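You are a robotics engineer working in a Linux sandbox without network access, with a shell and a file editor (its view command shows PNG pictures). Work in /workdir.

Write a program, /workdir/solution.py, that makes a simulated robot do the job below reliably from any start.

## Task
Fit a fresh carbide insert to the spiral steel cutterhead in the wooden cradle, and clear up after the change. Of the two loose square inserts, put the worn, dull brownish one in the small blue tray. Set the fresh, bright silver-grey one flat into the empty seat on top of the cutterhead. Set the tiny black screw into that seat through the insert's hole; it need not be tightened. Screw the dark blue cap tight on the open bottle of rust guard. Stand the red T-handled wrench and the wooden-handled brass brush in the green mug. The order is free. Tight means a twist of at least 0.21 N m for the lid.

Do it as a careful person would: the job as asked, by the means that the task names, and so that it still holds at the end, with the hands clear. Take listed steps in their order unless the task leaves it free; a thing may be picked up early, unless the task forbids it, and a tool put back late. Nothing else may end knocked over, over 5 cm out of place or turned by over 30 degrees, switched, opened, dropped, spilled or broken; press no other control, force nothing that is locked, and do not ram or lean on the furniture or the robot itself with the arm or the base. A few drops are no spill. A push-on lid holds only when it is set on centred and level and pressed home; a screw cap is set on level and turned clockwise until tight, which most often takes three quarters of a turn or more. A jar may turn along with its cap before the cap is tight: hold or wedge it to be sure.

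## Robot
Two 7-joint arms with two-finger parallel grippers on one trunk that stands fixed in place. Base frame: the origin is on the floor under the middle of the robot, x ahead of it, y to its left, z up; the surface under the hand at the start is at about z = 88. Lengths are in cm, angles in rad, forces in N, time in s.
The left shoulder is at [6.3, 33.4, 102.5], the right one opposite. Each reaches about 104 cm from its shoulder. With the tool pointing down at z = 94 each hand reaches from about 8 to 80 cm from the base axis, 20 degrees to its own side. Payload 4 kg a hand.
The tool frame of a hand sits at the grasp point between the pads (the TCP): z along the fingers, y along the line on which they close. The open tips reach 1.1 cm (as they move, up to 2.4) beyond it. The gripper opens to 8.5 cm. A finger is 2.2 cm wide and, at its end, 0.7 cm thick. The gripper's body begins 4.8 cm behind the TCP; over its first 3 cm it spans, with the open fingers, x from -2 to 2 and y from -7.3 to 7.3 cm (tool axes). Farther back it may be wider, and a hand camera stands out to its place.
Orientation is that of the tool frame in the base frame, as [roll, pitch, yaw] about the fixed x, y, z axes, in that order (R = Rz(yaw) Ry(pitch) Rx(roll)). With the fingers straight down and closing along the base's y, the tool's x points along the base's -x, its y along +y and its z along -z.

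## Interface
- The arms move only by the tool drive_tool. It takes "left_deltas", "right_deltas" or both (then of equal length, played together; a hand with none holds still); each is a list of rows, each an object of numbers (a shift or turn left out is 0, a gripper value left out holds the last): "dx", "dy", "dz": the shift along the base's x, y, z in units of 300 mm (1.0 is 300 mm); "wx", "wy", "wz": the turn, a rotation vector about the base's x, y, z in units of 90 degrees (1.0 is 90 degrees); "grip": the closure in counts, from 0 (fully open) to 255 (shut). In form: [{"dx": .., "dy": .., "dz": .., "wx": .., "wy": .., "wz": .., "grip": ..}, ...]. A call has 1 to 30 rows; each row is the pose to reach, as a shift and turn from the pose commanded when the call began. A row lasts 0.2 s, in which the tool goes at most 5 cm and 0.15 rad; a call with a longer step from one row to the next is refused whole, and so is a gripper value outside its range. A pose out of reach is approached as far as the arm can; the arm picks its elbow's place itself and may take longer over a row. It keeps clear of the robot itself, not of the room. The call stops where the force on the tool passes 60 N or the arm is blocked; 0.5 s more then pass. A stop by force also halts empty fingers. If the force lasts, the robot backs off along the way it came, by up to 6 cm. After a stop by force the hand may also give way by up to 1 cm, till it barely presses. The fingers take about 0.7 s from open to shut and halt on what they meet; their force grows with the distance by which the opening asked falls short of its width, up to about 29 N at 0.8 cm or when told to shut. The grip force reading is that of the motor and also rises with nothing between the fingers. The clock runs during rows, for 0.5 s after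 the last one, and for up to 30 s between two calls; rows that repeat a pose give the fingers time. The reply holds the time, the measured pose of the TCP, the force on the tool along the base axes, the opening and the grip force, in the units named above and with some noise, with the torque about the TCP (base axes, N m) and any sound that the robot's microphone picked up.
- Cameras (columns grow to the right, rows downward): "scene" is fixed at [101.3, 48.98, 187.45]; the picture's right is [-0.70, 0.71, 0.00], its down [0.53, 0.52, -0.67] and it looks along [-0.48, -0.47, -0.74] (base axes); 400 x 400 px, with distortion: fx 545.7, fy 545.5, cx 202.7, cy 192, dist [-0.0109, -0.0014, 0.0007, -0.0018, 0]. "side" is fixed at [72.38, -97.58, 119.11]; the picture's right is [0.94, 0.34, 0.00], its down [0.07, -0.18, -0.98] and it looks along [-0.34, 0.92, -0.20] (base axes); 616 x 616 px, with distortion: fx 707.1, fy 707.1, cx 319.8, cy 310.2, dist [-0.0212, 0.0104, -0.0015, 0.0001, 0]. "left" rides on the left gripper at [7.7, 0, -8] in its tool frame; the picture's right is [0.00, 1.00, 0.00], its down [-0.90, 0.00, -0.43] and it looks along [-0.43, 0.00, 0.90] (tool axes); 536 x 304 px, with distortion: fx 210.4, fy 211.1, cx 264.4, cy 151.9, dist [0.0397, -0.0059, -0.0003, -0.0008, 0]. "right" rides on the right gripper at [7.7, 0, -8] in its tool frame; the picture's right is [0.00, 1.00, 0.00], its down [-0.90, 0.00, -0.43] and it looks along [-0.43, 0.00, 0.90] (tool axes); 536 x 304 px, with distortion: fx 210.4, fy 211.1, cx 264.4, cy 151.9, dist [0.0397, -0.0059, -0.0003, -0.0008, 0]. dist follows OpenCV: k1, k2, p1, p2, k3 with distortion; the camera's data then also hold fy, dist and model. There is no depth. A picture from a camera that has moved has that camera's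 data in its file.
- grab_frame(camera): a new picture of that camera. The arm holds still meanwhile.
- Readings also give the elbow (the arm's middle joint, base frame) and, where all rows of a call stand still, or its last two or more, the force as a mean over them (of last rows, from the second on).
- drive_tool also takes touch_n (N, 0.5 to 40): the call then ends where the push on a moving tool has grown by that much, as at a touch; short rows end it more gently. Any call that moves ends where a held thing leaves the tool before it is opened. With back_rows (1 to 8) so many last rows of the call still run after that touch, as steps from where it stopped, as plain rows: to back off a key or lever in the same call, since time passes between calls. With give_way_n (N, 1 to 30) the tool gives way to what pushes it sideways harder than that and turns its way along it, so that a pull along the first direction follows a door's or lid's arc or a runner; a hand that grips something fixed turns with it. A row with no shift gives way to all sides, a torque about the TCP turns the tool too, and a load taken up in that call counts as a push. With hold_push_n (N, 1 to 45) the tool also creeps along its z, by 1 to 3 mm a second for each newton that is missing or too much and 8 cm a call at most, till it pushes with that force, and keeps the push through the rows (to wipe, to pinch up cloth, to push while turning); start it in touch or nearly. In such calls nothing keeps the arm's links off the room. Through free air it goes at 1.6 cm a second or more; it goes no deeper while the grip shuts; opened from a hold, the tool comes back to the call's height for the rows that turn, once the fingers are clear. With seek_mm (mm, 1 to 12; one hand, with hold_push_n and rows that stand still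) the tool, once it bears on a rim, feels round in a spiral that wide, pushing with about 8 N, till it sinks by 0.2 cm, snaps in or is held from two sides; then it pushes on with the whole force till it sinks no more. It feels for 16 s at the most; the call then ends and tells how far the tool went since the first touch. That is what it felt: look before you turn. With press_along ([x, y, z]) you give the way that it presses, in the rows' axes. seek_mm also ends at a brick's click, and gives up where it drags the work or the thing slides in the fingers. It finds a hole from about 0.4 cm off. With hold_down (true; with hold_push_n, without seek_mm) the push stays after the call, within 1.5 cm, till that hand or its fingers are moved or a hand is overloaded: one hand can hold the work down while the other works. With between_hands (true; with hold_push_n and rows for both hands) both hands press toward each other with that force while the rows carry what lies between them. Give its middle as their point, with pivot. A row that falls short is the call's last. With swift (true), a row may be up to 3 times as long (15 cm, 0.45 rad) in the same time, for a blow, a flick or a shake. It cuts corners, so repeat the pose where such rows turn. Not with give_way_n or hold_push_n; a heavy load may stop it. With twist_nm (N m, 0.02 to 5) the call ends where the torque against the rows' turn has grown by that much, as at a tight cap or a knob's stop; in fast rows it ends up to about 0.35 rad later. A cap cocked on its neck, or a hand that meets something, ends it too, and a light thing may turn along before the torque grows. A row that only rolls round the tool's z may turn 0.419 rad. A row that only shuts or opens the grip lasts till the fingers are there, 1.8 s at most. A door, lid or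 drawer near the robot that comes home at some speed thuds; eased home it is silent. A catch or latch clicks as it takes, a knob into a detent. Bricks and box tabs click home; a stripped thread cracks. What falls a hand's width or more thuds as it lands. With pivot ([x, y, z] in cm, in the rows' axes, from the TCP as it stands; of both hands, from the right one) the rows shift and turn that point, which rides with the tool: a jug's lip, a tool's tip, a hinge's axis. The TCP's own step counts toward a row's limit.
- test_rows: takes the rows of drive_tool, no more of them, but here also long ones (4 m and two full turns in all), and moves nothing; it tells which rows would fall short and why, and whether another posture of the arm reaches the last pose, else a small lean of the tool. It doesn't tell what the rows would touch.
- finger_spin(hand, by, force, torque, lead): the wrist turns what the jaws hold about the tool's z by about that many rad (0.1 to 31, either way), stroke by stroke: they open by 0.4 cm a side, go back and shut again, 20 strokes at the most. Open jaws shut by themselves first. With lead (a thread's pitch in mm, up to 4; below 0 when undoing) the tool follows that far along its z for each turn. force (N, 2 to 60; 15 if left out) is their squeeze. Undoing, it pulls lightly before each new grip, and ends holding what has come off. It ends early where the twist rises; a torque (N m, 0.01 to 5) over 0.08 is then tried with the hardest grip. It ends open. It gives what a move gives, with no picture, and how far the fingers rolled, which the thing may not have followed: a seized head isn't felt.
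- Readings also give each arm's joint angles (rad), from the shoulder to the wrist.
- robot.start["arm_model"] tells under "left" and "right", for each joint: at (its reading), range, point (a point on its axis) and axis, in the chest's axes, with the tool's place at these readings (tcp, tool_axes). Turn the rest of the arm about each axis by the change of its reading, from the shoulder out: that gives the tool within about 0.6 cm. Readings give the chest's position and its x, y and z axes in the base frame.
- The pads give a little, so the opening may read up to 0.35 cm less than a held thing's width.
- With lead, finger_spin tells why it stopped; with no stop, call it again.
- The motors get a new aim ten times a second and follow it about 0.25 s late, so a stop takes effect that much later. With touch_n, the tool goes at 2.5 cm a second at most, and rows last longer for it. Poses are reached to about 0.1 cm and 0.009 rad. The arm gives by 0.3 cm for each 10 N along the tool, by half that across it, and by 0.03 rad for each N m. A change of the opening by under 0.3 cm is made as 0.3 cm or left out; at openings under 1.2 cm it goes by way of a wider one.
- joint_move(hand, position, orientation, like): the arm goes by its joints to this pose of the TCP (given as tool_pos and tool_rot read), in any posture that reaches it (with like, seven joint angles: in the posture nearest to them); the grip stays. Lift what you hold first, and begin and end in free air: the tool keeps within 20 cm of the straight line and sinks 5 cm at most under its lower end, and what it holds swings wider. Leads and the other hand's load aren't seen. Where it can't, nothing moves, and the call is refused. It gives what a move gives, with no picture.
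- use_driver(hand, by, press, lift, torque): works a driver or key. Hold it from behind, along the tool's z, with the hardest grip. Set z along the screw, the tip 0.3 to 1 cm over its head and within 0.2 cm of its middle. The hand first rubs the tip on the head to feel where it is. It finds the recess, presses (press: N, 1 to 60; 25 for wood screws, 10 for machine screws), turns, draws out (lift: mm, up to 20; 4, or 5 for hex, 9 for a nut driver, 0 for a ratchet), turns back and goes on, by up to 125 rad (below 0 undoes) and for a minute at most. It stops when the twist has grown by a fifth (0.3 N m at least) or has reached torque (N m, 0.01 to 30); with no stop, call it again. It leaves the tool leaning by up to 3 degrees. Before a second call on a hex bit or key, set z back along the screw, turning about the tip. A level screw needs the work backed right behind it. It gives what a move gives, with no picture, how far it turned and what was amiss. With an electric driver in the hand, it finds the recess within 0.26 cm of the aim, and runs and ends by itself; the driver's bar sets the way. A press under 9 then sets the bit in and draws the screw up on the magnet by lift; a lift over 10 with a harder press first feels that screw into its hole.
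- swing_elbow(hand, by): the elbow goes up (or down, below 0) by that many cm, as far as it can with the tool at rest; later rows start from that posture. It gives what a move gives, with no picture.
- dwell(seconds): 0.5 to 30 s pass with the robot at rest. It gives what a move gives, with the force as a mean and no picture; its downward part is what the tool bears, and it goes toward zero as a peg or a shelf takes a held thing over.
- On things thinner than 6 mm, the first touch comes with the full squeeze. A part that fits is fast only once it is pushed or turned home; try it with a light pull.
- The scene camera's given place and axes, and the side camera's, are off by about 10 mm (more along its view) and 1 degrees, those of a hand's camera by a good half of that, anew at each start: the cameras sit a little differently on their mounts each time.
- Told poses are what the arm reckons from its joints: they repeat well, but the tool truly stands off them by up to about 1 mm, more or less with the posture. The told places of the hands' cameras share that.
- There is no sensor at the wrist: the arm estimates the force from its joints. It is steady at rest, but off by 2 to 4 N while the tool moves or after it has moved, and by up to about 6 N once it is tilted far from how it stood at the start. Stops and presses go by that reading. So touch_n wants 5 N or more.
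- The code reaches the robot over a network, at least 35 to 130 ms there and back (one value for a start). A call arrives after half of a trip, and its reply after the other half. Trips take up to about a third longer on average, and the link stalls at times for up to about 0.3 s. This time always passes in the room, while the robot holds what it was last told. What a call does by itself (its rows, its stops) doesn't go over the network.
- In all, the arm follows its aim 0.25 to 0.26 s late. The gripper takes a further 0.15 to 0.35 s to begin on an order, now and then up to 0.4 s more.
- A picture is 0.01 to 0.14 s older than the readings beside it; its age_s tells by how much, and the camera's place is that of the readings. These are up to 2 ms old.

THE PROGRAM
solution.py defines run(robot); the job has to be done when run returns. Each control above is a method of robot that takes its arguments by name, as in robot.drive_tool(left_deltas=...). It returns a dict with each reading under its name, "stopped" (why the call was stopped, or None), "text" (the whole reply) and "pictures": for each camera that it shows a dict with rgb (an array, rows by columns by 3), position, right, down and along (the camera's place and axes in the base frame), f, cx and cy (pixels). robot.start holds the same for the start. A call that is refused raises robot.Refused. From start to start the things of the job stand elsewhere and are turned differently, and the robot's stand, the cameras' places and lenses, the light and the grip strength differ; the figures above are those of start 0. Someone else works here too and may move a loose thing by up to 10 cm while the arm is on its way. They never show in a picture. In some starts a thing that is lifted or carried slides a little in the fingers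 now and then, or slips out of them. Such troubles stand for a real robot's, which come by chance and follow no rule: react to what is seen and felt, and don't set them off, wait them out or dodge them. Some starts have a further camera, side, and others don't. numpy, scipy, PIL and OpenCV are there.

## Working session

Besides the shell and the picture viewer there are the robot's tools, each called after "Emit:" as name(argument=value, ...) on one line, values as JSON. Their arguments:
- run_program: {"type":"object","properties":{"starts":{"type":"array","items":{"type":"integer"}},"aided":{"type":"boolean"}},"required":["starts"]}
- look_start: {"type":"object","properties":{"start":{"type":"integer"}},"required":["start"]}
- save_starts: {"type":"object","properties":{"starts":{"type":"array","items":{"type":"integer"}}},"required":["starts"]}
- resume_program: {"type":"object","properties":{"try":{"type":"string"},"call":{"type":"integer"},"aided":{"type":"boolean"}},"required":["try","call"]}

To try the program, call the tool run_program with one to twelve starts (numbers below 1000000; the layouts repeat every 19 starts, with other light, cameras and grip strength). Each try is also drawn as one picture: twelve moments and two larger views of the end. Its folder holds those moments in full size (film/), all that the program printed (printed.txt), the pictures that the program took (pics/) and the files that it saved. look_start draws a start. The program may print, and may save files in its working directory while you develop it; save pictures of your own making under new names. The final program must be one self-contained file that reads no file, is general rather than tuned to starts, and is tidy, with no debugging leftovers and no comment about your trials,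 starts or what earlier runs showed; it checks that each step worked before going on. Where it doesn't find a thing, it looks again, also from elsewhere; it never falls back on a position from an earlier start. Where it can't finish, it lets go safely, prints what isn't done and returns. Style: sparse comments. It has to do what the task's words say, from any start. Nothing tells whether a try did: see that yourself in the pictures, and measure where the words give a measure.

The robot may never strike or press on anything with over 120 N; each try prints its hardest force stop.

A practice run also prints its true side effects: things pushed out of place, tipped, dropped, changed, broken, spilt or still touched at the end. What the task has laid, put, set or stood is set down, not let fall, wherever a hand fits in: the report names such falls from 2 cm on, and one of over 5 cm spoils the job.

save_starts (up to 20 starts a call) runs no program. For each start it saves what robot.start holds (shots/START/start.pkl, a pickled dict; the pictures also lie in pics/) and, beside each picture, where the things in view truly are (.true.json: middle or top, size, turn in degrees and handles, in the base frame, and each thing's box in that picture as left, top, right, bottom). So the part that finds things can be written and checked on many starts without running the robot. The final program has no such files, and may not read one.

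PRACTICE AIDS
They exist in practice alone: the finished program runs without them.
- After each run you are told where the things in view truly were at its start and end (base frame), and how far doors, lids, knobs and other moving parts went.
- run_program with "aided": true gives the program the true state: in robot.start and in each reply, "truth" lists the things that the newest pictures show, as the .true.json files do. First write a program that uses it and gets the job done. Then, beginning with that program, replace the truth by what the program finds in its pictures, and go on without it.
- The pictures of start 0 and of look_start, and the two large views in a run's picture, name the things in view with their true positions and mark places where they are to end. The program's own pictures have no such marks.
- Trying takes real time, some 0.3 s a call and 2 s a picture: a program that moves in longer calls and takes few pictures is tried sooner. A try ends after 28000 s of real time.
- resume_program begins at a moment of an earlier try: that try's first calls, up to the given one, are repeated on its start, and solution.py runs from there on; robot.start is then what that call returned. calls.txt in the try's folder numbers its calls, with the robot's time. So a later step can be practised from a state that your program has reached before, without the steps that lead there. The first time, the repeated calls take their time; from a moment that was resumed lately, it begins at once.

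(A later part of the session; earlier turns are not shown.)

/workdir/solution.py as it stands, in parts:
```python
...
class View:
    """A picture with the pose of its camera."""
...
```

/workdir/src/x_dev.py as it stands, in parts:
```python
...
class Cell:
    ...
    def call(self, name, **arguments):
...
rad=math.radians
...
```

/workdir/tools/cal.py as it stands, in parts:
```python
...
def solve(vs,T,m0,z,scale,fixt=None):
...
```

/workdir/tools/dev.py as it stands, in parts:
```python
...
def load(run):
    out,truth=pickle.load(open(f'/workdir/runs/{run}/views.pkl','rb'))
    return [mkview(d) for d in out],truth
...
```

View /workdir/view/a.png

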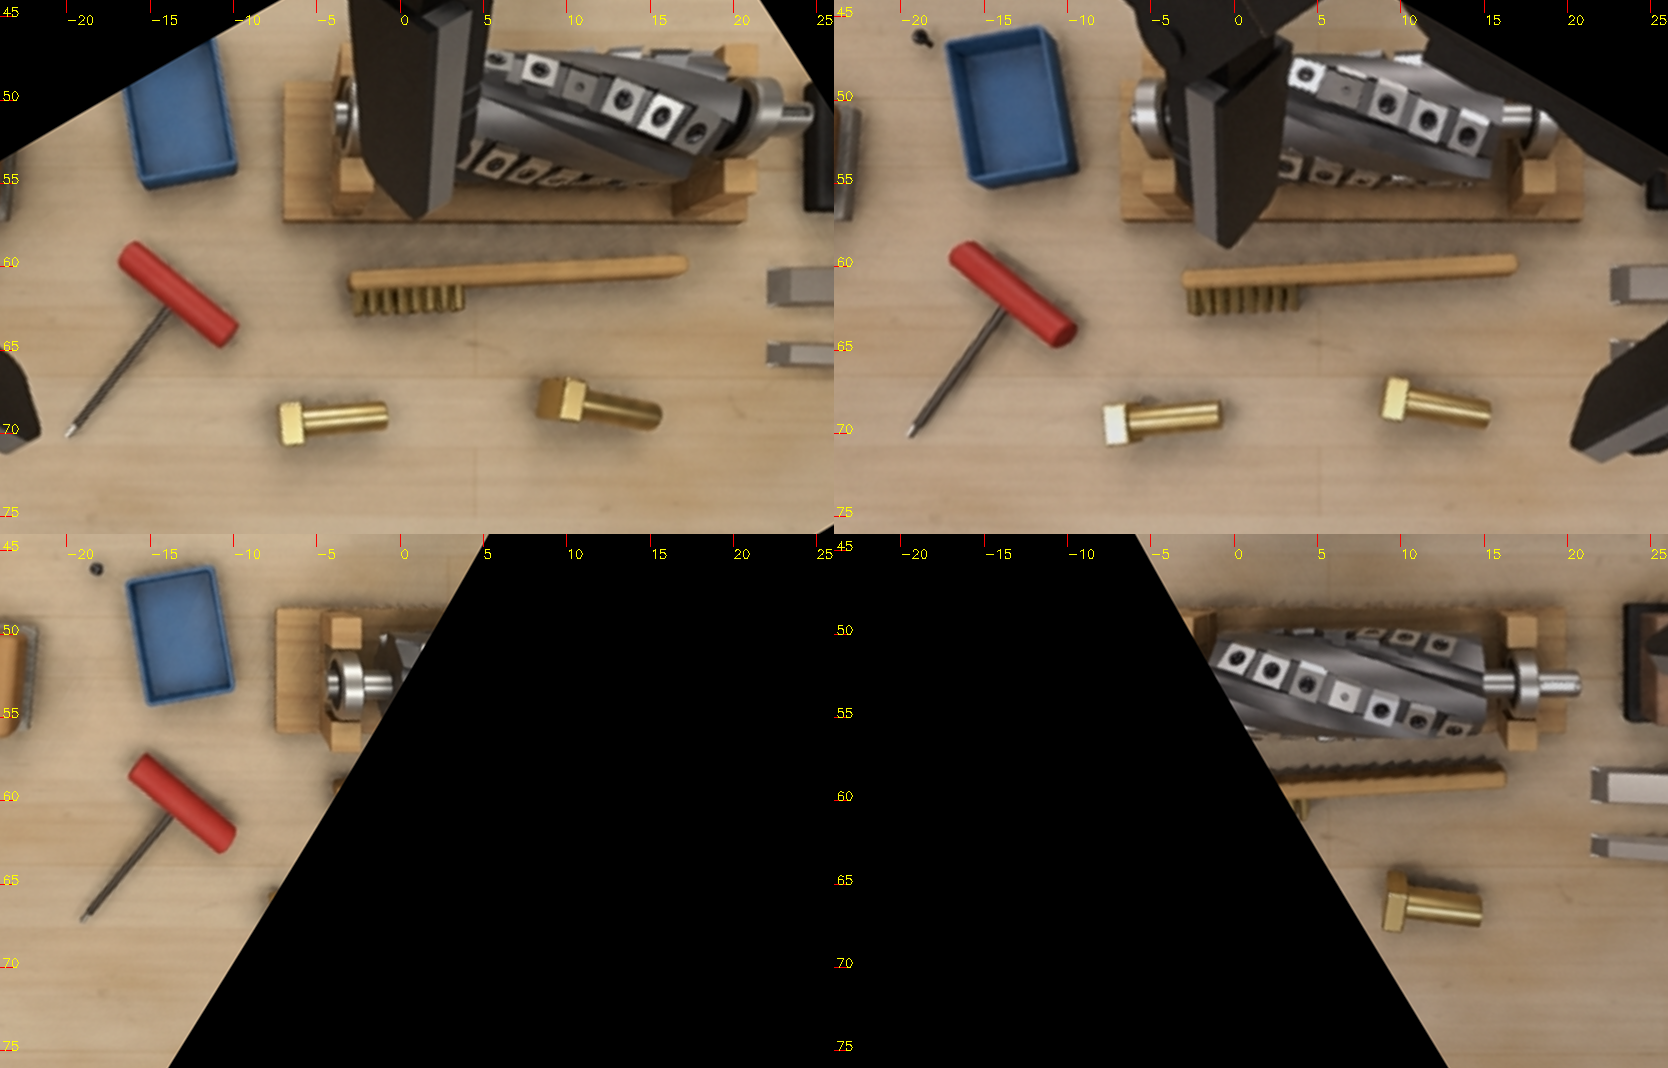

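```bash
cd /workdir && mkdir -p old && cp -r src old/src1 && rm src/* && cat > src/a_core.py <<'EOF'
"""Fit the insert and its screw, cap the bottle and put the tools away. Lengths in cm, angles in rad."""
import math
from collections import namedtuple
from functools import cached_property
from itertools import product

import cv2
import numpy as np
from scipy.optimize import least_squares
from scipy.spatial.transform import Rotation

PI = math.pi
UP = np.array([0.0, 0.0, 1.0])
DOWN = np.diag([1.0, -1.0, -1.0])
WIDE = 8.53
BENCH = 88.0
CLUTTER = BENCH + 4.2

INSERT_SIDE, INSERT_THICK = 1.5, 0.25
SCREW_WIDE, SCREW_TALL = 1.0, 0.77
SEAT_HIGH = 7.23
CAP_WIDE, CAP_TALL = 3.0, 1.6
BOTTLE_WIDE, BOTTLE_TALL = 5.8, 16.3
MUG_WIDE, MUG_TALL, MUG_FLOOR = 7.8, 9.5, 0.7
TRAY_HALF, TRAY_TALL = (4.25, 3.0), 1.6

Spot = namedtuple("Spot", "p yaw score side", defaults=(0.0, 0.0, 1))


class Trouble(Exception):
    """A step did not work out."""


def norm(v):
    return float(np.linalg.norm(v))


def unit(v):
    return np.asarray(v, float) / max(norm(v), 1e-9)


def apart(a, b):
    return math.hypot(a[0] - b[0], a[1] - b[1])


def turn(vector):
    return cv2.Rodrigues(np.asarray(vector, float))[0]


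def turn_vector(matrix):
    return Rotation.from_matrix(matrix).as_rotvec()


def heading(angle):
    return np.stack([np.cos(angle), np.sin(angle), np.zeros_like(angle)], -1)


def bearing(v):
    return math.atan2(v[1], v[0])


def wrap(angle, period=2 * PI):
    return (angle + period / 2) % period - period / 2


def around(count):
    return np.arange(count) * 2 * PI / count


def at_height(p, z):
    return np.array([p[0], p[1], z], float)


def attitude(yaw, lean=0.0):
    """Tool pointing down with its camera toward yaw, its fingers swung that way by lean."""
    return turn(UP * yaw) @ turn([0, -lean, 0]) @ DOWN


def split_attitude(R):
    axis = np.cross(-UP, R[:, 2])
    swing = unit(axis) * math.atan2(norm(axis), -R[2, 2])
    return swing, bearing((turn(-swing) @ R)[:, 0])


def raised(pose, by):
    return pose[0] + UP * by, pose[1]


def backed(pose, by):
    return pose[0] - pose[1][:, 2] * by, pose[1]


def compose(a, b):
    return a[0] + a[1] @ b[0], a[1] @ b[1]


def invert(pose):
    return -pose[1].T @ pose[0], pose[1].T


def sweep(a, b, pace=4.0, way=0):
    """Poses from a to b; way adds whole turns about the vertical."""
    (s0, y0), (s1, y1) = split_attitude(a[1]), split_attitude(b[1])
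    spin = wrap(y1 - y0) + way * 2 * PI
    count = max(1, math.ceil(max(norm(b[0] - a[0]) / pace, (abs(spin) + norm(s1 - s0)) / 0.13)))
    return [(a[0] + (b[0] - a[0]) * f, turn(s0 + (s1 - s0) * f) @ attitude(y0 + spin * f))
            for f in np.arange(1, count + 1) / count]


class Chain:
    """Kinematics of one arm."""

    def __init__(self, start, side):
        model = start["arm_model"][side]
        axes, origin = np.array(start["chest axes"], float).T, np.array(start["chest position"], float)
        self.zero = np.array(model["at"], float)
        self.low, self.high = np.array(model["range"], float).T
        self.points = np.array(model["point"]) @ axes.T + origin
        self.axes = np.array([unit(a) for a in np.array(model["axis"]) @ axes.T])
        self.tcp = axes @ model["tcp"] + origin
        self.tool = Rotation.from_matrix(axes @ np.array(model["tool_axes"]).T).as_matrix()
        tip, self.upright, points, upright_axes = self.forward(np.zeros(7))
        self.shoulder = np.array([*points[0, :2], points[1, 2]])
        self.upper, self.fore = points[3, 2] - points[1, 2], points[5, 2] - points[3, 2]
        self.hand = tip[2] - points[5, 2]
        self.signs = np.sign(upright_axes[:, 1] + upright_axes[:, 2])

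    def forward(self, q):
        R, t = np.eye(3), np.zeros(3)
        points, axes = np.empty((7, 3)), np.empty((7, 3))
        for i in range(7):
            points[i], axes[i] = R @ self.points[i] + t, R @ self.axes[i]
            R = R @ turn(self.axes[i] * (q[i] - self.zero[i]))
            t = points[i] - R @ self.points[i]
        return R @ self.tcp + t, R @ self.tool, points, axes

    def slack(self, q):
        return float(min(np.minimum(q - self.low, self.high - q).min(), q[3] - 0.2))

    def wrist(self, pose):
        return pose[0] - self.hand * pose[1][:, 2]

    def posture(self, pose):
        """Joint angles with the elbow up and the elbow's place, or None out of reach."""
        reach = self.wrist(pose) - self.shoulder
        bend = (reach @ reach - self.upper ** 2 - self.fore ** 2) / (2 * self.upper * self.fore)
        if abs(bend) >= 1:
            return None
        elbow, swing = math.acos(bend), bearing(reach)
        lift = math.atan2(norm(reach[:2]), reach[2]) - math.atan2(
            self.fore * math.sin(elbow), self.upper + self.fore * bend)
        W = (turn(UP * swing) @ turn([0, lift + elbow, 0])).T @ pose[1] @ self.upright.T
        roll, pitch, spin = math.atan2(W[1, 2], W[0, 2]), math.acos(np.clip(W[2, 2], -1, 1)), math.atan2(W[2, 1], -W[2, 0])
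        if abs(roll) > 0.6 * PI:
            roll, pitch, spin = wrap(roll + PI), -pitch, wrap(spin + PI)
        place = self.shoulder + self.upper * (heading(swing) * math.sin(lift) + UP * math.cos(lift))
        return np.array([swing, lift, 0, elbow, roll, pitch, spin]) * self.signs, place

    def comfort(self, pose):
        found = self.posture(pose)
        return -1.0 if found is None else self.slack(found[0])

    def follow(self, q, poses):
        """Joint angles at the end of a path, the least slack on the way and the elbow's places."""
        least, elbows = PI, []
        for p, R in poses:
            for _ in range(6):
                tip, tool, points, axes = self.forward(q)
                miss = np.r_[(p - tip) / 30, cv2.Rodrigues(R @ tool.T)[0].ravel()]
                if norm(miss) < 0.004:
                    break
                J = np.vstack([np.cross(axes, tip - points).T / 30, axes.T])
                q = q + J.T @ np.linalg.solve(J @ J.T + 1e-3 * np.eye(6), miss)
            least = min(least, self.slack(q), 0.5 - 40 * norm(miss))
            elbows.append(points[3])
            if least < -0.15:
                break
        return q, least, elbows

    def swing(self, a, b, pace, way):
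        """Like sweep, but the wrist goes round the shoulder."""
        start, end = self.wrist(a) - self.shoulder, self.wrist(b) - self.shoulder
        for stretch in (1.0, 1.5, 2.5, 4.0):
            poses = sweep(a, b, pace / stretch, way)
            f = np.arange(1, len(poses) + 1) / len(poses)
            angle = bearing(start) + wrap(bearing(end) - bearing(start)) * f
            radius = norm(start[:2]) + (norm(end[:2]) - norm(start[:2])) * f
            wrists = self.shoulder + heading(angle) * radius[:, None] + np.outer(start[2] + (end[2] - start[2]) * f, UP)
            places = wrists + self.hand * np.array([R[:, 2] for _, R in poses])
            if np.linalg.norm(np.diff([a[0], *places], axis=0), axis=1).max() < 4.8:
                return [(p, R) for p, (_, R) in zip(places, poses)]
        return poses
EOF
cat > src/b_room.py <<'EOF'


def fingertip(width):
    """How far the tips reach beyond the TCP at this opening."""
    return math.sqrt(5.75 ** 2 - (width / 2 - 0.57) ** 2) - 3.36


def hand_balls(width):
    """The gripper as balls (x, y, z, radius) in the tool frame; the first FINGER_BALLS are its fingers."""
    h, tip = width / 2, fingertip(width)
    knuckle, joint = np.array([h + 2.55, tip - 5.1]), np.array([5.55 + 0.16 * h, -6.4 - 0.55 * h])
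    finger = [(0.6, h + 0.35, tip - 0.5, 0.5), (0.6, h + 0.4, tip - 1.3, 0.5), (0.5, h + 0.6, tip - 2.2, 0.65),
              (0.55, h + 0.75, tip - 3.2, 0.8), (0.55, h + 1.3, tip - 4.2, 0.85), (1.3, h + 0.7, tip - 4.6, 0.7)]
    finger += [(0.55, *(knuckle + (joint - knuckle) * f), 0.75) for f in (0, 0.33, 0.67, 1)]
    finger += [(1.2, h / 2 + 1, -5.5, 0.85)]
    balls = [(x * sx, y * sy, z, r) for x, y, z, r in finger for sx in (1, -1) for sy in (1, -1)]
    balls += [(0, 2.2, -7.3, 2.6), (0, -2.2, -7.3, 2.6), (0, 0, -10.5, 4.0), (7.7, 0, -10.2, 2.3), (5, 0, -11.5, 1.6),
              (-4.3, 1, -9.3, 1.8), (-4.3, -1, -9.3, 1.8), (-4.3, 0, -11, 2.2), (6.8, 2.6, -15.3, 2.5),
              (6.8, -2.6, -15.3, 2.5)] + [(0, 0, -z, 4.8) for z in (15, 19, 23, 27, 31)]
    return np.array(balls)


FINGER_BALLS = 44
NOTHING = np.zeros((0, 4))


def placed(balls, pose):
    return np.c_[balls[:, :3] @ pose[1].T + pose[0], balls[:, 3]]


def block(centre, yaw, half, top, corner=0.0, wall=None):
    """Distance to an upright prism with round corners, hollow if it has a wall."""
    axes = turn(UP * yaw)[:, :2]

    def distance(points):
        d = np.abs((points - centre) @ axes) - half + corner
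        side = np.linalg.norm(np.maximum(d, 0), axis=-1) + np.minimum(d.max(-1), 0) - corner
        if wall:
            side = np.abs(side + wall / 2) - wall / 2
        over = points[..., 2] - top
        return np.hypot(np.maximum(side, 0), np.maximum(over, 0)) + np.minimum(np.maximum(side, over), 0)
    return distance


def post(centre, radius, top, wall=None):
    return block(centre, 0.0, (radius, radius), top, radius, wall)


def bar(a, b, radius):
    def distance(points):
        f = np.clip((points - a) @ (b - a) / ((b - a) @ (b - a)), 0, 1)
        return np.linalg.norm(points - a - f[..., None] * (b - a), axis=-1) - radius
    return distance


def shapes_of(name, spot):
    p, along = spot.p, heading(spot.yaw)
    if name == "bottle":
        return [post(p, BOTTLE_WIDE / 2, BENCH + 12.5), post(p, 2.2, BENCH + 14), post(p, CAP_WIDE / 2, p[2] + 0.5)]
    if name == "mug":
        return [post(p, MUG_WIDE / 2, p[2], 0.45), block(p + along * 5.8, spot.yaw, (1.9, 0.7), p[2] - 0.8)]
    if name == "tray":
        return [block(p, spot.yaw, TRAY_HALF, p[2], 0.3, 0.4)]
    if name == "cap":
        return [post(p, CAP_WIDE / 2, p[2])]
    if name == "seat":
        yaw = spot.yaw + HELIX + PI / 2
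        core, axis = p - UP * 2.95, heading(yaw)
        ends = [core + axis * s * 10.3 for s in (1, -1)]
        return [bar(core - axis * 7.3, core + axis * 7.3, 3.3), bar(*ends, 2.0), bar(core - axis * 13, core + axis * 13, 0.9),
                block(p, yaw, (14, 4.2), BENCH + 1.2), *(block(end, yaw, (1.0, 4.2), BENCH + 4.6) for end in ends)]
    return []


HELIX = math.radians(18)

# A long tool's frame sits at the end that goes into the mug: x along it, z up as it lies on the bench.
Rod = namedtuple("Rod", "high balls")
RODS = {
    "wrench": Rod(0.97, np.array([(x, 0, 0, 0.3) for x in np.arange(0.3, 10, 0.8)]
                                 + [(11, y, 0, 1.0) for y in np.arange(-3.2, 3.3, 0.8)])),
    "brush": Rod(0.9, np.array([(x, 0, z, 0.55) for x in np.arange(0.5, 19.6, 1.0) for z in (-0.35, 0.35)]
                               + [(x, 1.5, z, 0.55) for x in np.arange(0.6, 7, 1.0) for z in (-0.3, 0.3)])),
}


def rod_balls(name, spot):
    return RODS[name].balls * [1, spot.side, 1, 1]


def rod_frame(spot):
    return spot.p, turn(UP * spot.yaw)


def cloud(balls):
    def distance(points):
        return (np.linalg.norm(points[..., None, :] - balls[:, :3], axis=-1) - balls[:, 3]).min(-1)
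    return distance
EOF
cat > src/c_arm.py <<'EOF'


class Arm:
    """Motion of one arm and its gripper."""

    def __init__(self, cell, side):
        self.cell, self.side, self.sign = cell, side, 1 if side == "left" else -1
        self.chain = Chain(cell.state, side)
        self.load = NOTHING
        self.other = None
        first = View(cell.state["pictures"][side])
        self.mount = compose(invert(self.pose), (first.position, Rotation.from_matrix(first.axes).as_matrix()))

    def read(self, name):
        return np.array(self.cell.state[f"{self.side}_{name}"], float)

    @property
    def pose(self):
        return self.read("tool_pos"), Rotation.from_euler("xyz", self.read("tool_rot")).as_matrix()

    @property
    def opening(self):
        return float(self.read("opening"))

    @property
    def squeeze(self):
        return float(self.read("finger_force"))

    def look(self):
        return View(self.cell.call("grab_frame", camera=self.side)["pictures"][self.side], self)

    def eye_pose(self, eye, R):
        """The tool pose that puts the camera at eye."""
        return np.asarray(eye, float) - R @ self.mount[0], R

    def play(self, poses, width=None, **options):
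        """Drive through poses; returns why the arm stopped, or None."""
        p0, R0 = self.pose
        for first in range(0, len(poses), 30):
            part = poses[first:first + 30]
            rows = [dict(zip(("dx", "dy", "dz", "wx", "wy", "wz"),
                             np.r_[(p - p0) / 30, turn_vector(R @ R0.T) / (PI / 2)].tolist())) for p, R in part]
            if width is not None:
                for row in rows:
                    row["grip"] = float(np.clip(255 * (1 - width / WIDE), 0, 255))
            reply = self.cell.call("drive_tool", **{f"{self.side}_deltas": rows}, **options)
            if reply["stopped"] or "out of reach" in reply["text"]:
                return reply["stopped"] or "out of reach"
            p0, R0 = part[-1]
        return None

    def grip(self, width, rows=1, **options):
        self.play([self.pose] * rows, width, **options)

    def line(self, goal, pace=4.0, **options):
        """Go straight to goal; a stop on the way is trouble."""
        for _ in range(3):
            stop = self.play(sweep(self.pose, goal, pace) + [goal], **options)
            if not stop:
                return
            if "held thing" not in stop:
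                break
            self.cell.check_load(self)
        raise Trouble(f"{self.side} arm: {stop}")

    def feel(self, shift, pace=0.1, force=6.0):
        """Shift the tool until it touches; returns whether it did."""
        p, R = self.pose
        stop = self.play(sweep((p, R), (p + shift, R), pace), touch_n=force)
        if stop and "reach" in stop:
            raise Trouble(f"{self.side} arm: {stop}")
        return bool(stop)

    def settle(self, goal, within=0.06):
        """Come to goal closely; very short moves are not made, so each correction goes by way of a hop."""
        self.line(goal, 1.0)
        for _ in range(4):
            if apart(self.pose[0], goal[0]) < within and abs(self.pose[0][2] - goal[0][2]) < 2 * within:
                break
            self.play([raised(goal, 0.3)] * 2 + [goal] * 2)

    def balls(self, poses, elbows, width, load):
        """For each pose, the balls of the hand, the forearm and the load."""
        hand = hand_balls(width)
        shares = np.array([0.2, 0.4, 0.6, 0.8, 1.0])[:, None]
        return np.array([np.vstack([
            placed(hand, pose), np.c_[self.chain.wrist(pose) * (1 - shares) + elbow * shares, np.full(5, 5.0)],
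            placed(load, pose)]) for pose, elbow in zip(poses, elbows)])

    def body(self):
        elbow, shares = self.read("elbow"), np.linspace(0, 0.8, 5)[:, None]
        upper = np.c_[self.chain.shoulder * (1 - shares) + elbow * shares, np.full(5, 6.0)]
        balls = self.balls([self.pose], [elbow], self.opening, self.load)[0]
        return np.vstack([balls[:FINGER_BALLS:2] + [0, 0, 0, 0.5], balls[FINGER_BALLS:], upper])

    def room(self, poses, elbows, width, load, skip=(), company=True):
        """For each pose, the least distance to the things on the bench and to the other arm."""
        balls = self.balls(poses, elbows, width, load)
        shapes = [shape for name, parts in self.cell.shapes.items() if name not in skip for shape in parts]
        gaps = np.min([shape(balls[..., :3]) for shape in shapes], axis=0) - balls[..., 3]
        bulk = slice(FINGER_BALLS, balls.shape[1] - len(load))
        gaps[:, bulk] = np.minimum(gaps[:, bulk], balls[:, bulk, 2] - balls[:, bulk, 3] - CLUTTER + 1.0)
        if company:
            gaps = np.minimum(gaps, cloud(self.other.body())(balls[..., :3]) - balls[..., 3] - 1.0)
        return gaps.min(1)

    def ease(self, poses, width, load=NOTHING, skip=()):
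        """How well the arm can stand at these poses: 1 with room to spare, below 0 if it cannot."""
        found = [self.chain.posture(pose) for pose in poses]
        if any(posture is None for posture in found):
            return -9.0
        slack = min(self.chain.slack(q) for q, _ in found)
        if slack < 0.05:
            return slack - 5.0
        room = self.room(poses, [elbow for _, elbow in found], width, load, skip, company=False).min()
        return min((slack - 0.05) / 0.4, room / 1.5, 1.0) + 0.05 * min(slack, 1.0)

    def lifted(self, pose, z):
        """The pose at least as high as z, drawn toward the shoulder as far as the reach asks."""
        p, R = at_height(pose[0], max(z, pose[0][2])), pose[1]
        inward = unit(at_height(self.chain.shoulder - self.chain.wrist(pose), 0))
        limit = min(self.chain.upper + self.chain.fore - 2.5, max(norm(self.chain.wrist(pose) - self.chain.shoulder), 68))
        for _ in range(40):
            if norm(self.chain.wrist((p, R)) - self.chain.shoulder) <= limit + 0.01 or p[2] == pose[0][2]:
                break
            p = p + inward
        return p, R

    def route(self, q, start, goal, pace, skip):
        """The lowest path with room to spare, else the best one; returns its merit, poses and last joint angles."""
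        best = (-99.0, [], q)
        hand = np.vstack([hand_balls(self.opening)[:FINGER_BALLS], self.load])
        ends = [self.room([pose], [self.chain.shoulder + UP * 40], self.opening, self.load, skip)[0] for pose in (start, goal)]
        ways = (0, 1, -1)
        for z in (BENCH + 8, BENCH + 14, BENCH + 18, BENCH + 23, BENCH + 29, BENCH + 36, BENCH + 43):
            top, over = self.lifted(start, z), self.lifted(goal, z)
            rise = [pose for a, b in self.stairs(start, top) for pose in sweep(a, b, 0.7 * pace)]
            fall = [pose for b, a in self.stairs(goal, over)[::-1] for pose in sweep(a, b, 0.7 * pace)]
            tries = []
            for way in ways:
                across = self.chain.swing(top, over, pace, way)
                if way == 0 or len(across) < 64:
                    tries.append((*self.chain.follow(q, rise + across + fall), across, way))
                    if tries[-1][1] > 0.08:
                        ways = (way, *(w for w in ways if w != way))
                        break
            end, slack, elbows, across, _ = max(tries, key=lambda t: t[1])
            path = rise + across + fall
            if len(elbows) < len(path):
                continue
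            wanted = np.r_[np.full(len(rise), min(0.8, ends[0] - 0.4)), np.full(len(across), 2.5),
                           np.full(len(fall), min(0.8, ends[1] - 0.4))]
            for pose, end_room in zip((start, goal), ends):
                gone = np.array([norm(p - pose[0]) + 8 * norm(R - pose[1]) for p, R in path])
                wanted = np.minimum(wanted, min(1.0, end_room - 0.4) + 0.15 * gone)
            spare = (self.room(path, elbows, self.opening, self.load, skip) - wanted).min()
            lowest = min((lambda b: (b[:, 2] - b[:, 3]).min())(placed(hand, pose)) for pose in across)
            merit = min(spare, 20 * (slack - 0.03), lowest - CLUTTER - 0.3)
            if merit > best[0]:
                best = merit, path, end
            if merit >= 0:
                break
        return best

    @staticmethod
    def stairs(low, high):
        """Legs from a pose to its lifted one, straight up at first."""
        climb = high[0][2] - low[0][2]
        if climb < 0.01:
            return []
        if apart(low[0], high[0]) < 0.01 or climb < 3:
            return [(low, high)]
        return [(low, raised(low, 2.5)), (raised(low, 2.5), high)]

    def leap(self, pose):
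        """Go by the joints into the tidy posture; returns whether the robot agreed."""
        found = self.chain.posture(pose)
        try:
            return found is not None and not self.cell.call(
                "joint_move", hand=self.side, position=pose[0].tolist(), like=found[0].tolist(),
                orientation=Rotation.from_matrix(pose[1]).as_euler("xyz").tolist())["stopped"]
        except self.cell.robot.Refused:
            return False

    def tidy(self, q, pose):
        found = self.chain.posture(pose)
        return found is not None and abs(q[2]) < 0.8 and abs(q[6] - found[0][6]) < 1.6

    def reset(self, pace=4.0):
        """Rise to free air and take the tidy posture there."""
        home = at_height(self.chain.shoulder + heading(self.sign * 0.2) * 38, BENCH + 36), attitude(self.sign * 0.2)
        top = self.lifted(self.pose, BENCH + 34)
        self.play([pose for a, b in self.stairs(self.pose, top) for pose in sweep(a, b, pace)] or [top])
        if not self.leap(home):
            self.play(self.route(self.read("joint angles"), self.pose, home, pace, ())[1] or [self.pose])
            self.leap(home)

    def go(self, goal, pace=4.0, skip=()):
        """Travel to goal clear of everything known."""
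        fresh = False
        for _ in range(5):
            merit, path, q = self.route(self.read("joint angles"), self.pose, goal, pace, skip)
            untidy = not len(self.load) and not self.tidy(q, goal)
            if (merit < -0.3 or untidy) and not fresh:
                self.reset(pace)
                fresh = True
                continue
            if merit < -1.0:
                break
            stop = self.play(path + [goal])
            if not stop:
                if norm(self.pose[0] - goal[0]) > 0.3:
                    self.line(goal)
                return
            if "held thing" in stop:
                self.cell.check_load(self)
            elif fresh or "reach" not in stop:
                raise Trouble(f"{self.side} arm: {stop}")
        raise Trouble(f"the {self.side} arm finds no way there")

    def park(self):
        goal = at_height(self.chain.shoulder + heading(self.sign * 0.8) * 34, BENCH + 34), attitude(self.sign * 0.8)
        if norm(self.pose[0] - goal[0]) > 2:
            self.go(goal)
EOF
```

```text
(no output)
```

```bash
cd /workdir; ls -la . src tools old/src1 runs | head -150; cat src/a_core.py
```

```text
.:
total 84
drwxr-xr-x 10 agent agent  4096 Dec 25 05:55 .
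drwxr-xr-x 22 root  root   4096 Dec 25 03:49 ..
drwxr-xr-x  3 agent agent  4096 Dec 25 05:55 old
drwxr-xr-x  2 agent agent  4096 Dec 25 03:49 pics
drwxr-xr-x 26 agent agent  4096 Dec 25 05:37 runs
drwxr-xr-x 21 agent agent  4096 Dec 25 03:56 shots
-rw-r--r--  1 agent agent 14390 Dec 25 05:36 solution.py
drwxr-xr-x  2 agent agent  4096 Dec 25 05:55 src
drwxr-xr-x  3 agent agent  4096 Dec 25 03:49 start0
-rw-r--r--  1 agent agent 28424 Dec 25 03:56 tab.txt
drwxr-xr-x  2 agent agent  4096 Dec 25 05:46 tools
drwxr-xr-x  2 agent agent  4096 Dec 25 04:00 view

old/src1:
total 56
drwxr-xr-x 2 agent agent 4096 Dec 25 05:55 .
drwxr-xr-x 3 agent agent 4096 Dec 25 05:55 ..
-rw-r--r-- 1 agent agent 6452 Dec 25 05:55 a_core.py
-rw-r--r-- 1 agent agent 3399 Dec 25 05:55 b_arm.py
-rw-r--r-- 1 agent agent 2027 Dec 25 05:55 x_collect.py
-rw-r--r-- 1 agent agent 3044 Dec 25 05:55 x_dev.py
-rw-r--r-- 1 agent agent 2475 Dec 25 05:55 y_phys1.py
-rw-r--r-- 1 agent agent 1261 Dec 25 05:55 y_phys2.py
-rw-r--r-- 1 agent agent 3187 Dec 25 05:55 y_phys3.py
-rw-r--r-- 1 agent agent 1438 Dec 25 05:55 y_phys4.py
-rw-r--r-- 1 agent agent  518 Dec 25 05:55 y_phys5.py
-rw-r--r-- 1 agent agent 1495 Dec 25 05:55 y_phys6.py
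-rw-r--r-- 1 agent agent 1849 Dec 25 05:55 y_phys7.py

runs:
total 104
drwxr-xr-x 26 agent agent 4096 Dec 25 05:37 .
drwxr-xr-x 10 agent agent 4096 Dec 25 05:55 ..
drwxr-xr-x  4 agent agent 4096 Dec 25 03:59 002_start0
drwxr-xr-x  4 agent agent 4096 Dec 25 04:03 003_start0
drwxr-xr-x  4 agent agent 4096 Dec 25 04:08 004_start0
drwxr-xr-x  4 agent agent 4096 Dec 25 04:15 005_start0
drwxr-xr-x  4 agent agent 4096 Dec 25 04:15 005_start1
drwxr-xr-x  4 agent agent 4096 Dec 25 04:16 005_start2
drwxr-xr-x  4 agent agent 4096 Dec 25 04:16 005_start3
drwxr-xr-x  4 agent agent 4096 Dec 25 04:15 005_start4
drwxr-xr-x  4 agent agent 4096 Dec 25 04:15 005_start5
drwxr-xr-x  4 agent agent 4096 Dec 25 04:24 006_start0
drwxr-xr-x  4 agent agent 4096 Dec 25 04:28 007_start0
drwxr-xr-x  4 agent agent 4096 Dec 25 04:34 008_start0
drwxr-xr-x  4 agent agent 4096 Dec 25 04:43 009_start0
drwxr-xr-x  4 agent agent 4096 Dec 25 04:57 010_start16
drwxr-xr-x  4 agent agent 4096 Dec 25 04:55 010_start17
drwxr-xr-x  4 agent agent 4096 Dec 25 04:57 010_start3
drwxr-xr-x  4 agent agent 4096 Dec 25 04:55 010_start8
drwxr-xr-x  4 agent agent 4096 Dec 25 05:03 011_start0
drwxr-xr-x  3 agent agent 4096 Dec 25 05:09 012_start0
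drwxr-xr-x  4 agent agent 4096 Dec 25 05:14 013_start0
drwxr-xr-x  4 agent agent 4096 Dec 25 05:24 014_start0
drwxr-xr-x  4 agent agent 4096 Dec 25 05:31 015_start0
drwxr-xr-x  4 agent agent 4096 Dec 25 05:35 016_start0
drwxr-xr-x  4 agent agent 4096 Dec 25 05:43 017_start0

src:
total 36
drwxr-xr-x  2 agent agent  4096 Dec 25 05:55 .
drwxr-xr-x 10 agent agent  4096 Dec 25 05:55 ..
-rw-r--r--  1 agent agent  6970 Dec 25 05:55 a_core.py
-rw-r--r--  1 agent agent  4099 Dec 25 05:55 b_room.py
-rw-r--r--  1 agent agent 10837 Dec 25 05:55 c_arm.py

tools:
total 128
drwxr-xr-x  2 agent agent  4096 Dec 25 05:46 .
drwxr-xr-x 10 agent agent  4096 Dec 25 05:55 ..
-rw-r--r--  1 agent agent  2055 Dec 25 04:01 base.py
-rw-r--r--  1 agent agent  4160 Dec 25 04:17 cal.py
-rw-r--r--  1 agent agent  2592 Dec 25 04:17 cal0.pkl
-rw-r--r--  1 agent agent   659 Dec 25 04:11 cam.py
-rw-r--r--  1 agent agent  1266 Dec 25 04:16 dev.py
-rw-r--r--  1 agent agent  3933 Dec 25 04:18 fing.py
-rw-r--r--  1 agent agent 66196 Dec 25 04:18 fing0.pkl
-rw-r--r--  1 agent agent   894 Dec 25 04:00 kin.py
-rw-r--r--  1 agent agent   778 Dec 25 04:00 mont.py
-rw-r--r--  1 agent agent   315 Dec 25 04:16 t1.py
-rw-r--r--  1 agent agent   697 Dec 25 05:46 t2.py
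-rw-r--r--  1 agent agent   609 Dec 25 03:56 tab.py
-rw-r--r--  1 agent agent   325 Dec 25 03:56 truth.py
"""Fit the insert and its screw, cap the bottle and put the tools away. Lengths in cm, angles in rad."""
import math
from collections import namedtuple
from functools import cached_property
from itertools import product

import cv2
import numpy as np
from scipy.optimize import least_squares
from scipy.spatial.transform import Rotation

PI = math.pi
UP = np.array([0.0, 0.0, 1.0])
DOWN = np.diag([1.0, -1.0, -1.0])
WIDE = 8.53
BENCH = 88.0
CLUTTER = BENCH + 4.2

INSERT_SIDE, INSERT_THICK = 1.5, 0.25
SCREW_WIDE, SCREW_TALL = 1.0, 0.77
SEAT_HIGH = 7.23
CAP_WIDE, CAP_TALL = 3.0, 1.6
BOTTLE_WIDE, BOTTLE_TALL = 5.8, 16.3
MUG_WIDE, MUG_TALL, MUG_FLOOR = 7.8, 9.5, 0.7
TRAY_HALF, TRAY_TALL = (4.25, 3.0), 1.6

Spot = namedtuple("Spot", "p yaw score side", defaults=(0.0, 0.0, 1))


class Trouble(Exception):
    """A step did not work out."""


def norm(v):
    return float(np.linalg.norm(v))


def unit(v):
    return np.asarray(v, float) / max(norm(v), 1e-9)


def apart(a, b):
    return math.hypot(a[0] - b[0], a[1] - b[1])


def turn(vector):
    return cv2.Rodrigues(np.asarray(vector, float))[0]


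def turn_vector(matrix):
    return Rotation.from_matrix(matrix).as_rotvec()


def heading(angle):
    return np.stack([np.cos(angle), np.sin(angle), np.zeros_like(angle)], -1)


def bearing(v):
    return math.atan2(v[1], v[0])


def wrap(angle, period=2 * PI):
    return (angle + period / 2) % period - period / 2


def around(count):
    return np.arange(count) * 2 * PI / count


def at_height(p, z):
    return np.array([p[0], p[1], z], float)


def attitude(yaw, lean=0.0):
    """Tool pointing down with its camera toward yaw, its fingers swung that way by lean."""
    return turn(UP * yaw) @ turn([0, -lean, 0]) @ DOWN


def split_attitude(R):
    axis = np.cross(-UP, R[:, 2])
    swing = unit(axis) * math.atan2(norm(axis), -R[2, 2])
    return swing, bearing((turn(-swing) @ R)[:, 0])


def raised(pose, by):
    return pose[0] + UP * by, pose[1]


def backed(pose, by):
    return pose[0] - pose[1][:, 2] * by, pose[1]


def compose(a, b):
    return a[0] + a[1] @ b[0], a[1] @ b[1]


def invert(pose):
    return -pose[1].T @ pose[0], pose[1].T


def sweep(a, b, pace=4.0, way=0):
    """Poses from a to b; way adds whole turns about the vertical."""
    (s0, y0), (s1, y1) = split_attitude(a[1]), split_attitude(b[1])
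    spin = wrap(y1 - y0) + way * 2 * PI
    count = max(1, math.ceil(max(norm(b[0] - a[0]) / pace, (abs(spin) + norm(s1 - s0)) / 0.13)))
    return [(a[0] + (b[0] - a[0]) * f, turn(s0 + (s1 - s0) * f) @ attitude(y0 + spin * f))
            for f in np.arange(1, count + 1) / count]


class Chain:
    """Kinematics of one arm."""

    def __init__(self, start, side):
        model = start["arm_model"][side]
        axes, origin = np.array(start["chest axes"], float).T, np.array(start["chest position"], float)
        self.zero = np.array(model["at"], float)
        self.low, self.high = np.array(model["range"], float).T
        self.points = np.array(model["point"]) @ axes.T + origin
        self.axes = np.array([unit(a) for a in np.array(model["axis"]) @ axes.T])
        self.tcp = axes @ model["tcp"] + origin
        self.tool = Rotation.from_matrix(axes @ np.array(model["tool_axes"]).T).as_matrix()
        tip, self.upright, points, upright_axes = self.forward(np.zeros(7))
        self.shoulder = np.array([*points[0, :2], points[1, 2]])
        self.upper, self.fore = points[3, 2] - points[1, 2], points[5, 2] - points[3, 2]
        self.hand = tip[2] - points[5, 2]
        self.signs = np.sign(upright_axes[:, 1] + upright_axes[:, 2])

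    def forward(self, q):
        R, t = np.eye(3), np.zeros(3)
        points, axes = np.empty((7, 3)), np.empty((7, 3))
        for i in range(7):
            points[i], axes[i] = R @ self.points[i] + t, R @ self.axes[i]
            R = R @ turn(self.axes[i] * (q[i] - self.zero[i]))
            t = points[i] - R @ self.points[i]
        return R @ self.tcp + t, R @ self.tool, points, axes

    def slack(self, q):
        return float(min(np.minimum(q - self.low, self.high - q).min(), q[3] - 0.2))

    def wrist(self, pose):
        return pose[0] - self.hand * pose[1][:, 2]

    def posture(self, pose):
        """Joint angles with the elbow up and the elbow's place, or None out of reach."""
        reach = self.wrist(pose) - self.shoulder
        bend = (reach @ reach - self.upper ** 2 - self.fore ** 2) / (2 * self.upper * self.fore)
        if abs(bend) >= 1:
            return None
        elbow, swing = math.acos(bend), bearing(reach)
        lift = math.atan2(norm(reach[:2]), reach[2]) - math.atan2(
            self.fore * math.sin(elbow), self.upper + self.fore * bend)
        W = (turn(UP * swing) @ turn([0, lift + elbow, 0])).T @ pose[1] @ self.upright.T
        roll, pitch, spin = math.atan2(W[1, 2], W[0, 2]), math.acos(np.clip(W[2, 2], -1, 1)), math.atan2(W[2, 1], -W[2, 0])
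        if abs(roll) > 0.6 * PI:
            roll, pitch, spin = wrap(roll + PI), -pitch, wrap(spin + PI)
        place = self.shoulder + self.upper * (heading(swing) * math.sin(lift) + UP * math.cos(lift))
        return np.array([swing, lift, 0, elbow, roll, pitch, spin]) * self.signs, place

    def comfort(self, pose):
        found = self.posture(pose)
        return -1.0 if found is None else self.slack(found[0])

    def follow(self, q, poses):
        """Joint angles at the end of a path, the least slack on the way and the elbow's places."""
        least, elbows = PI, []
        for p, R in poses:
            for _ in range(6):
                tip, tool, points, axes = self.forward(q)
                miss = np.r_[(p - tip) / 30, cv2.Rodrigues(R @ tool.T)[0].ravel()]
                if norm(miss) < 0.004:
                    break
                J = np.vstack([np.cross(axes, tip - points).T / 30, axes.T])
                q = q + J.T @ np.linalg.solve(J @ J.T + 1e-3 * np.eye(6), miss)
            least = min(least, self.slack(q), 0.5 - 40 * norm(miss))
            elbows.append(points[3])
            if least < -0.15:
                break
        return q, least, elbows

    def swing(self, a, b, pace, way):
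        """Like sweep, but the wrist goes round the shoulder."""
        start, end = self.wrist(a) - self.shoulder, self.wrist(b) - self.shoulder
        for stretch in (1.0, 1.5, 2.5, 4.0):
            poses = sweep(a, b, pace / stretch, way)
            f = np.arange(1, len(poses) + 1) / len(poses)
            angle = bearing(start) + wrap(bearing(end) - bearing(start)) * f
            radius = norm(start[:2]) + (norm(end[:2]) - norm(start[:2])) * f
            wrists = self.shoulder + heading(angle) * radius[:, None] + np.outer(start[2] + (end[2] - start[2]) * f, UP)
            places = wrists + self.hand * np.array([R[:, 2] for _, R in poses])
            if np.linalg.norm(np.diff([a[0], *places], axis=0), axis=1).max() < 4.8:
                return [(p, R) for p, (_, R) in zip(places, poses)]
        return poses
```

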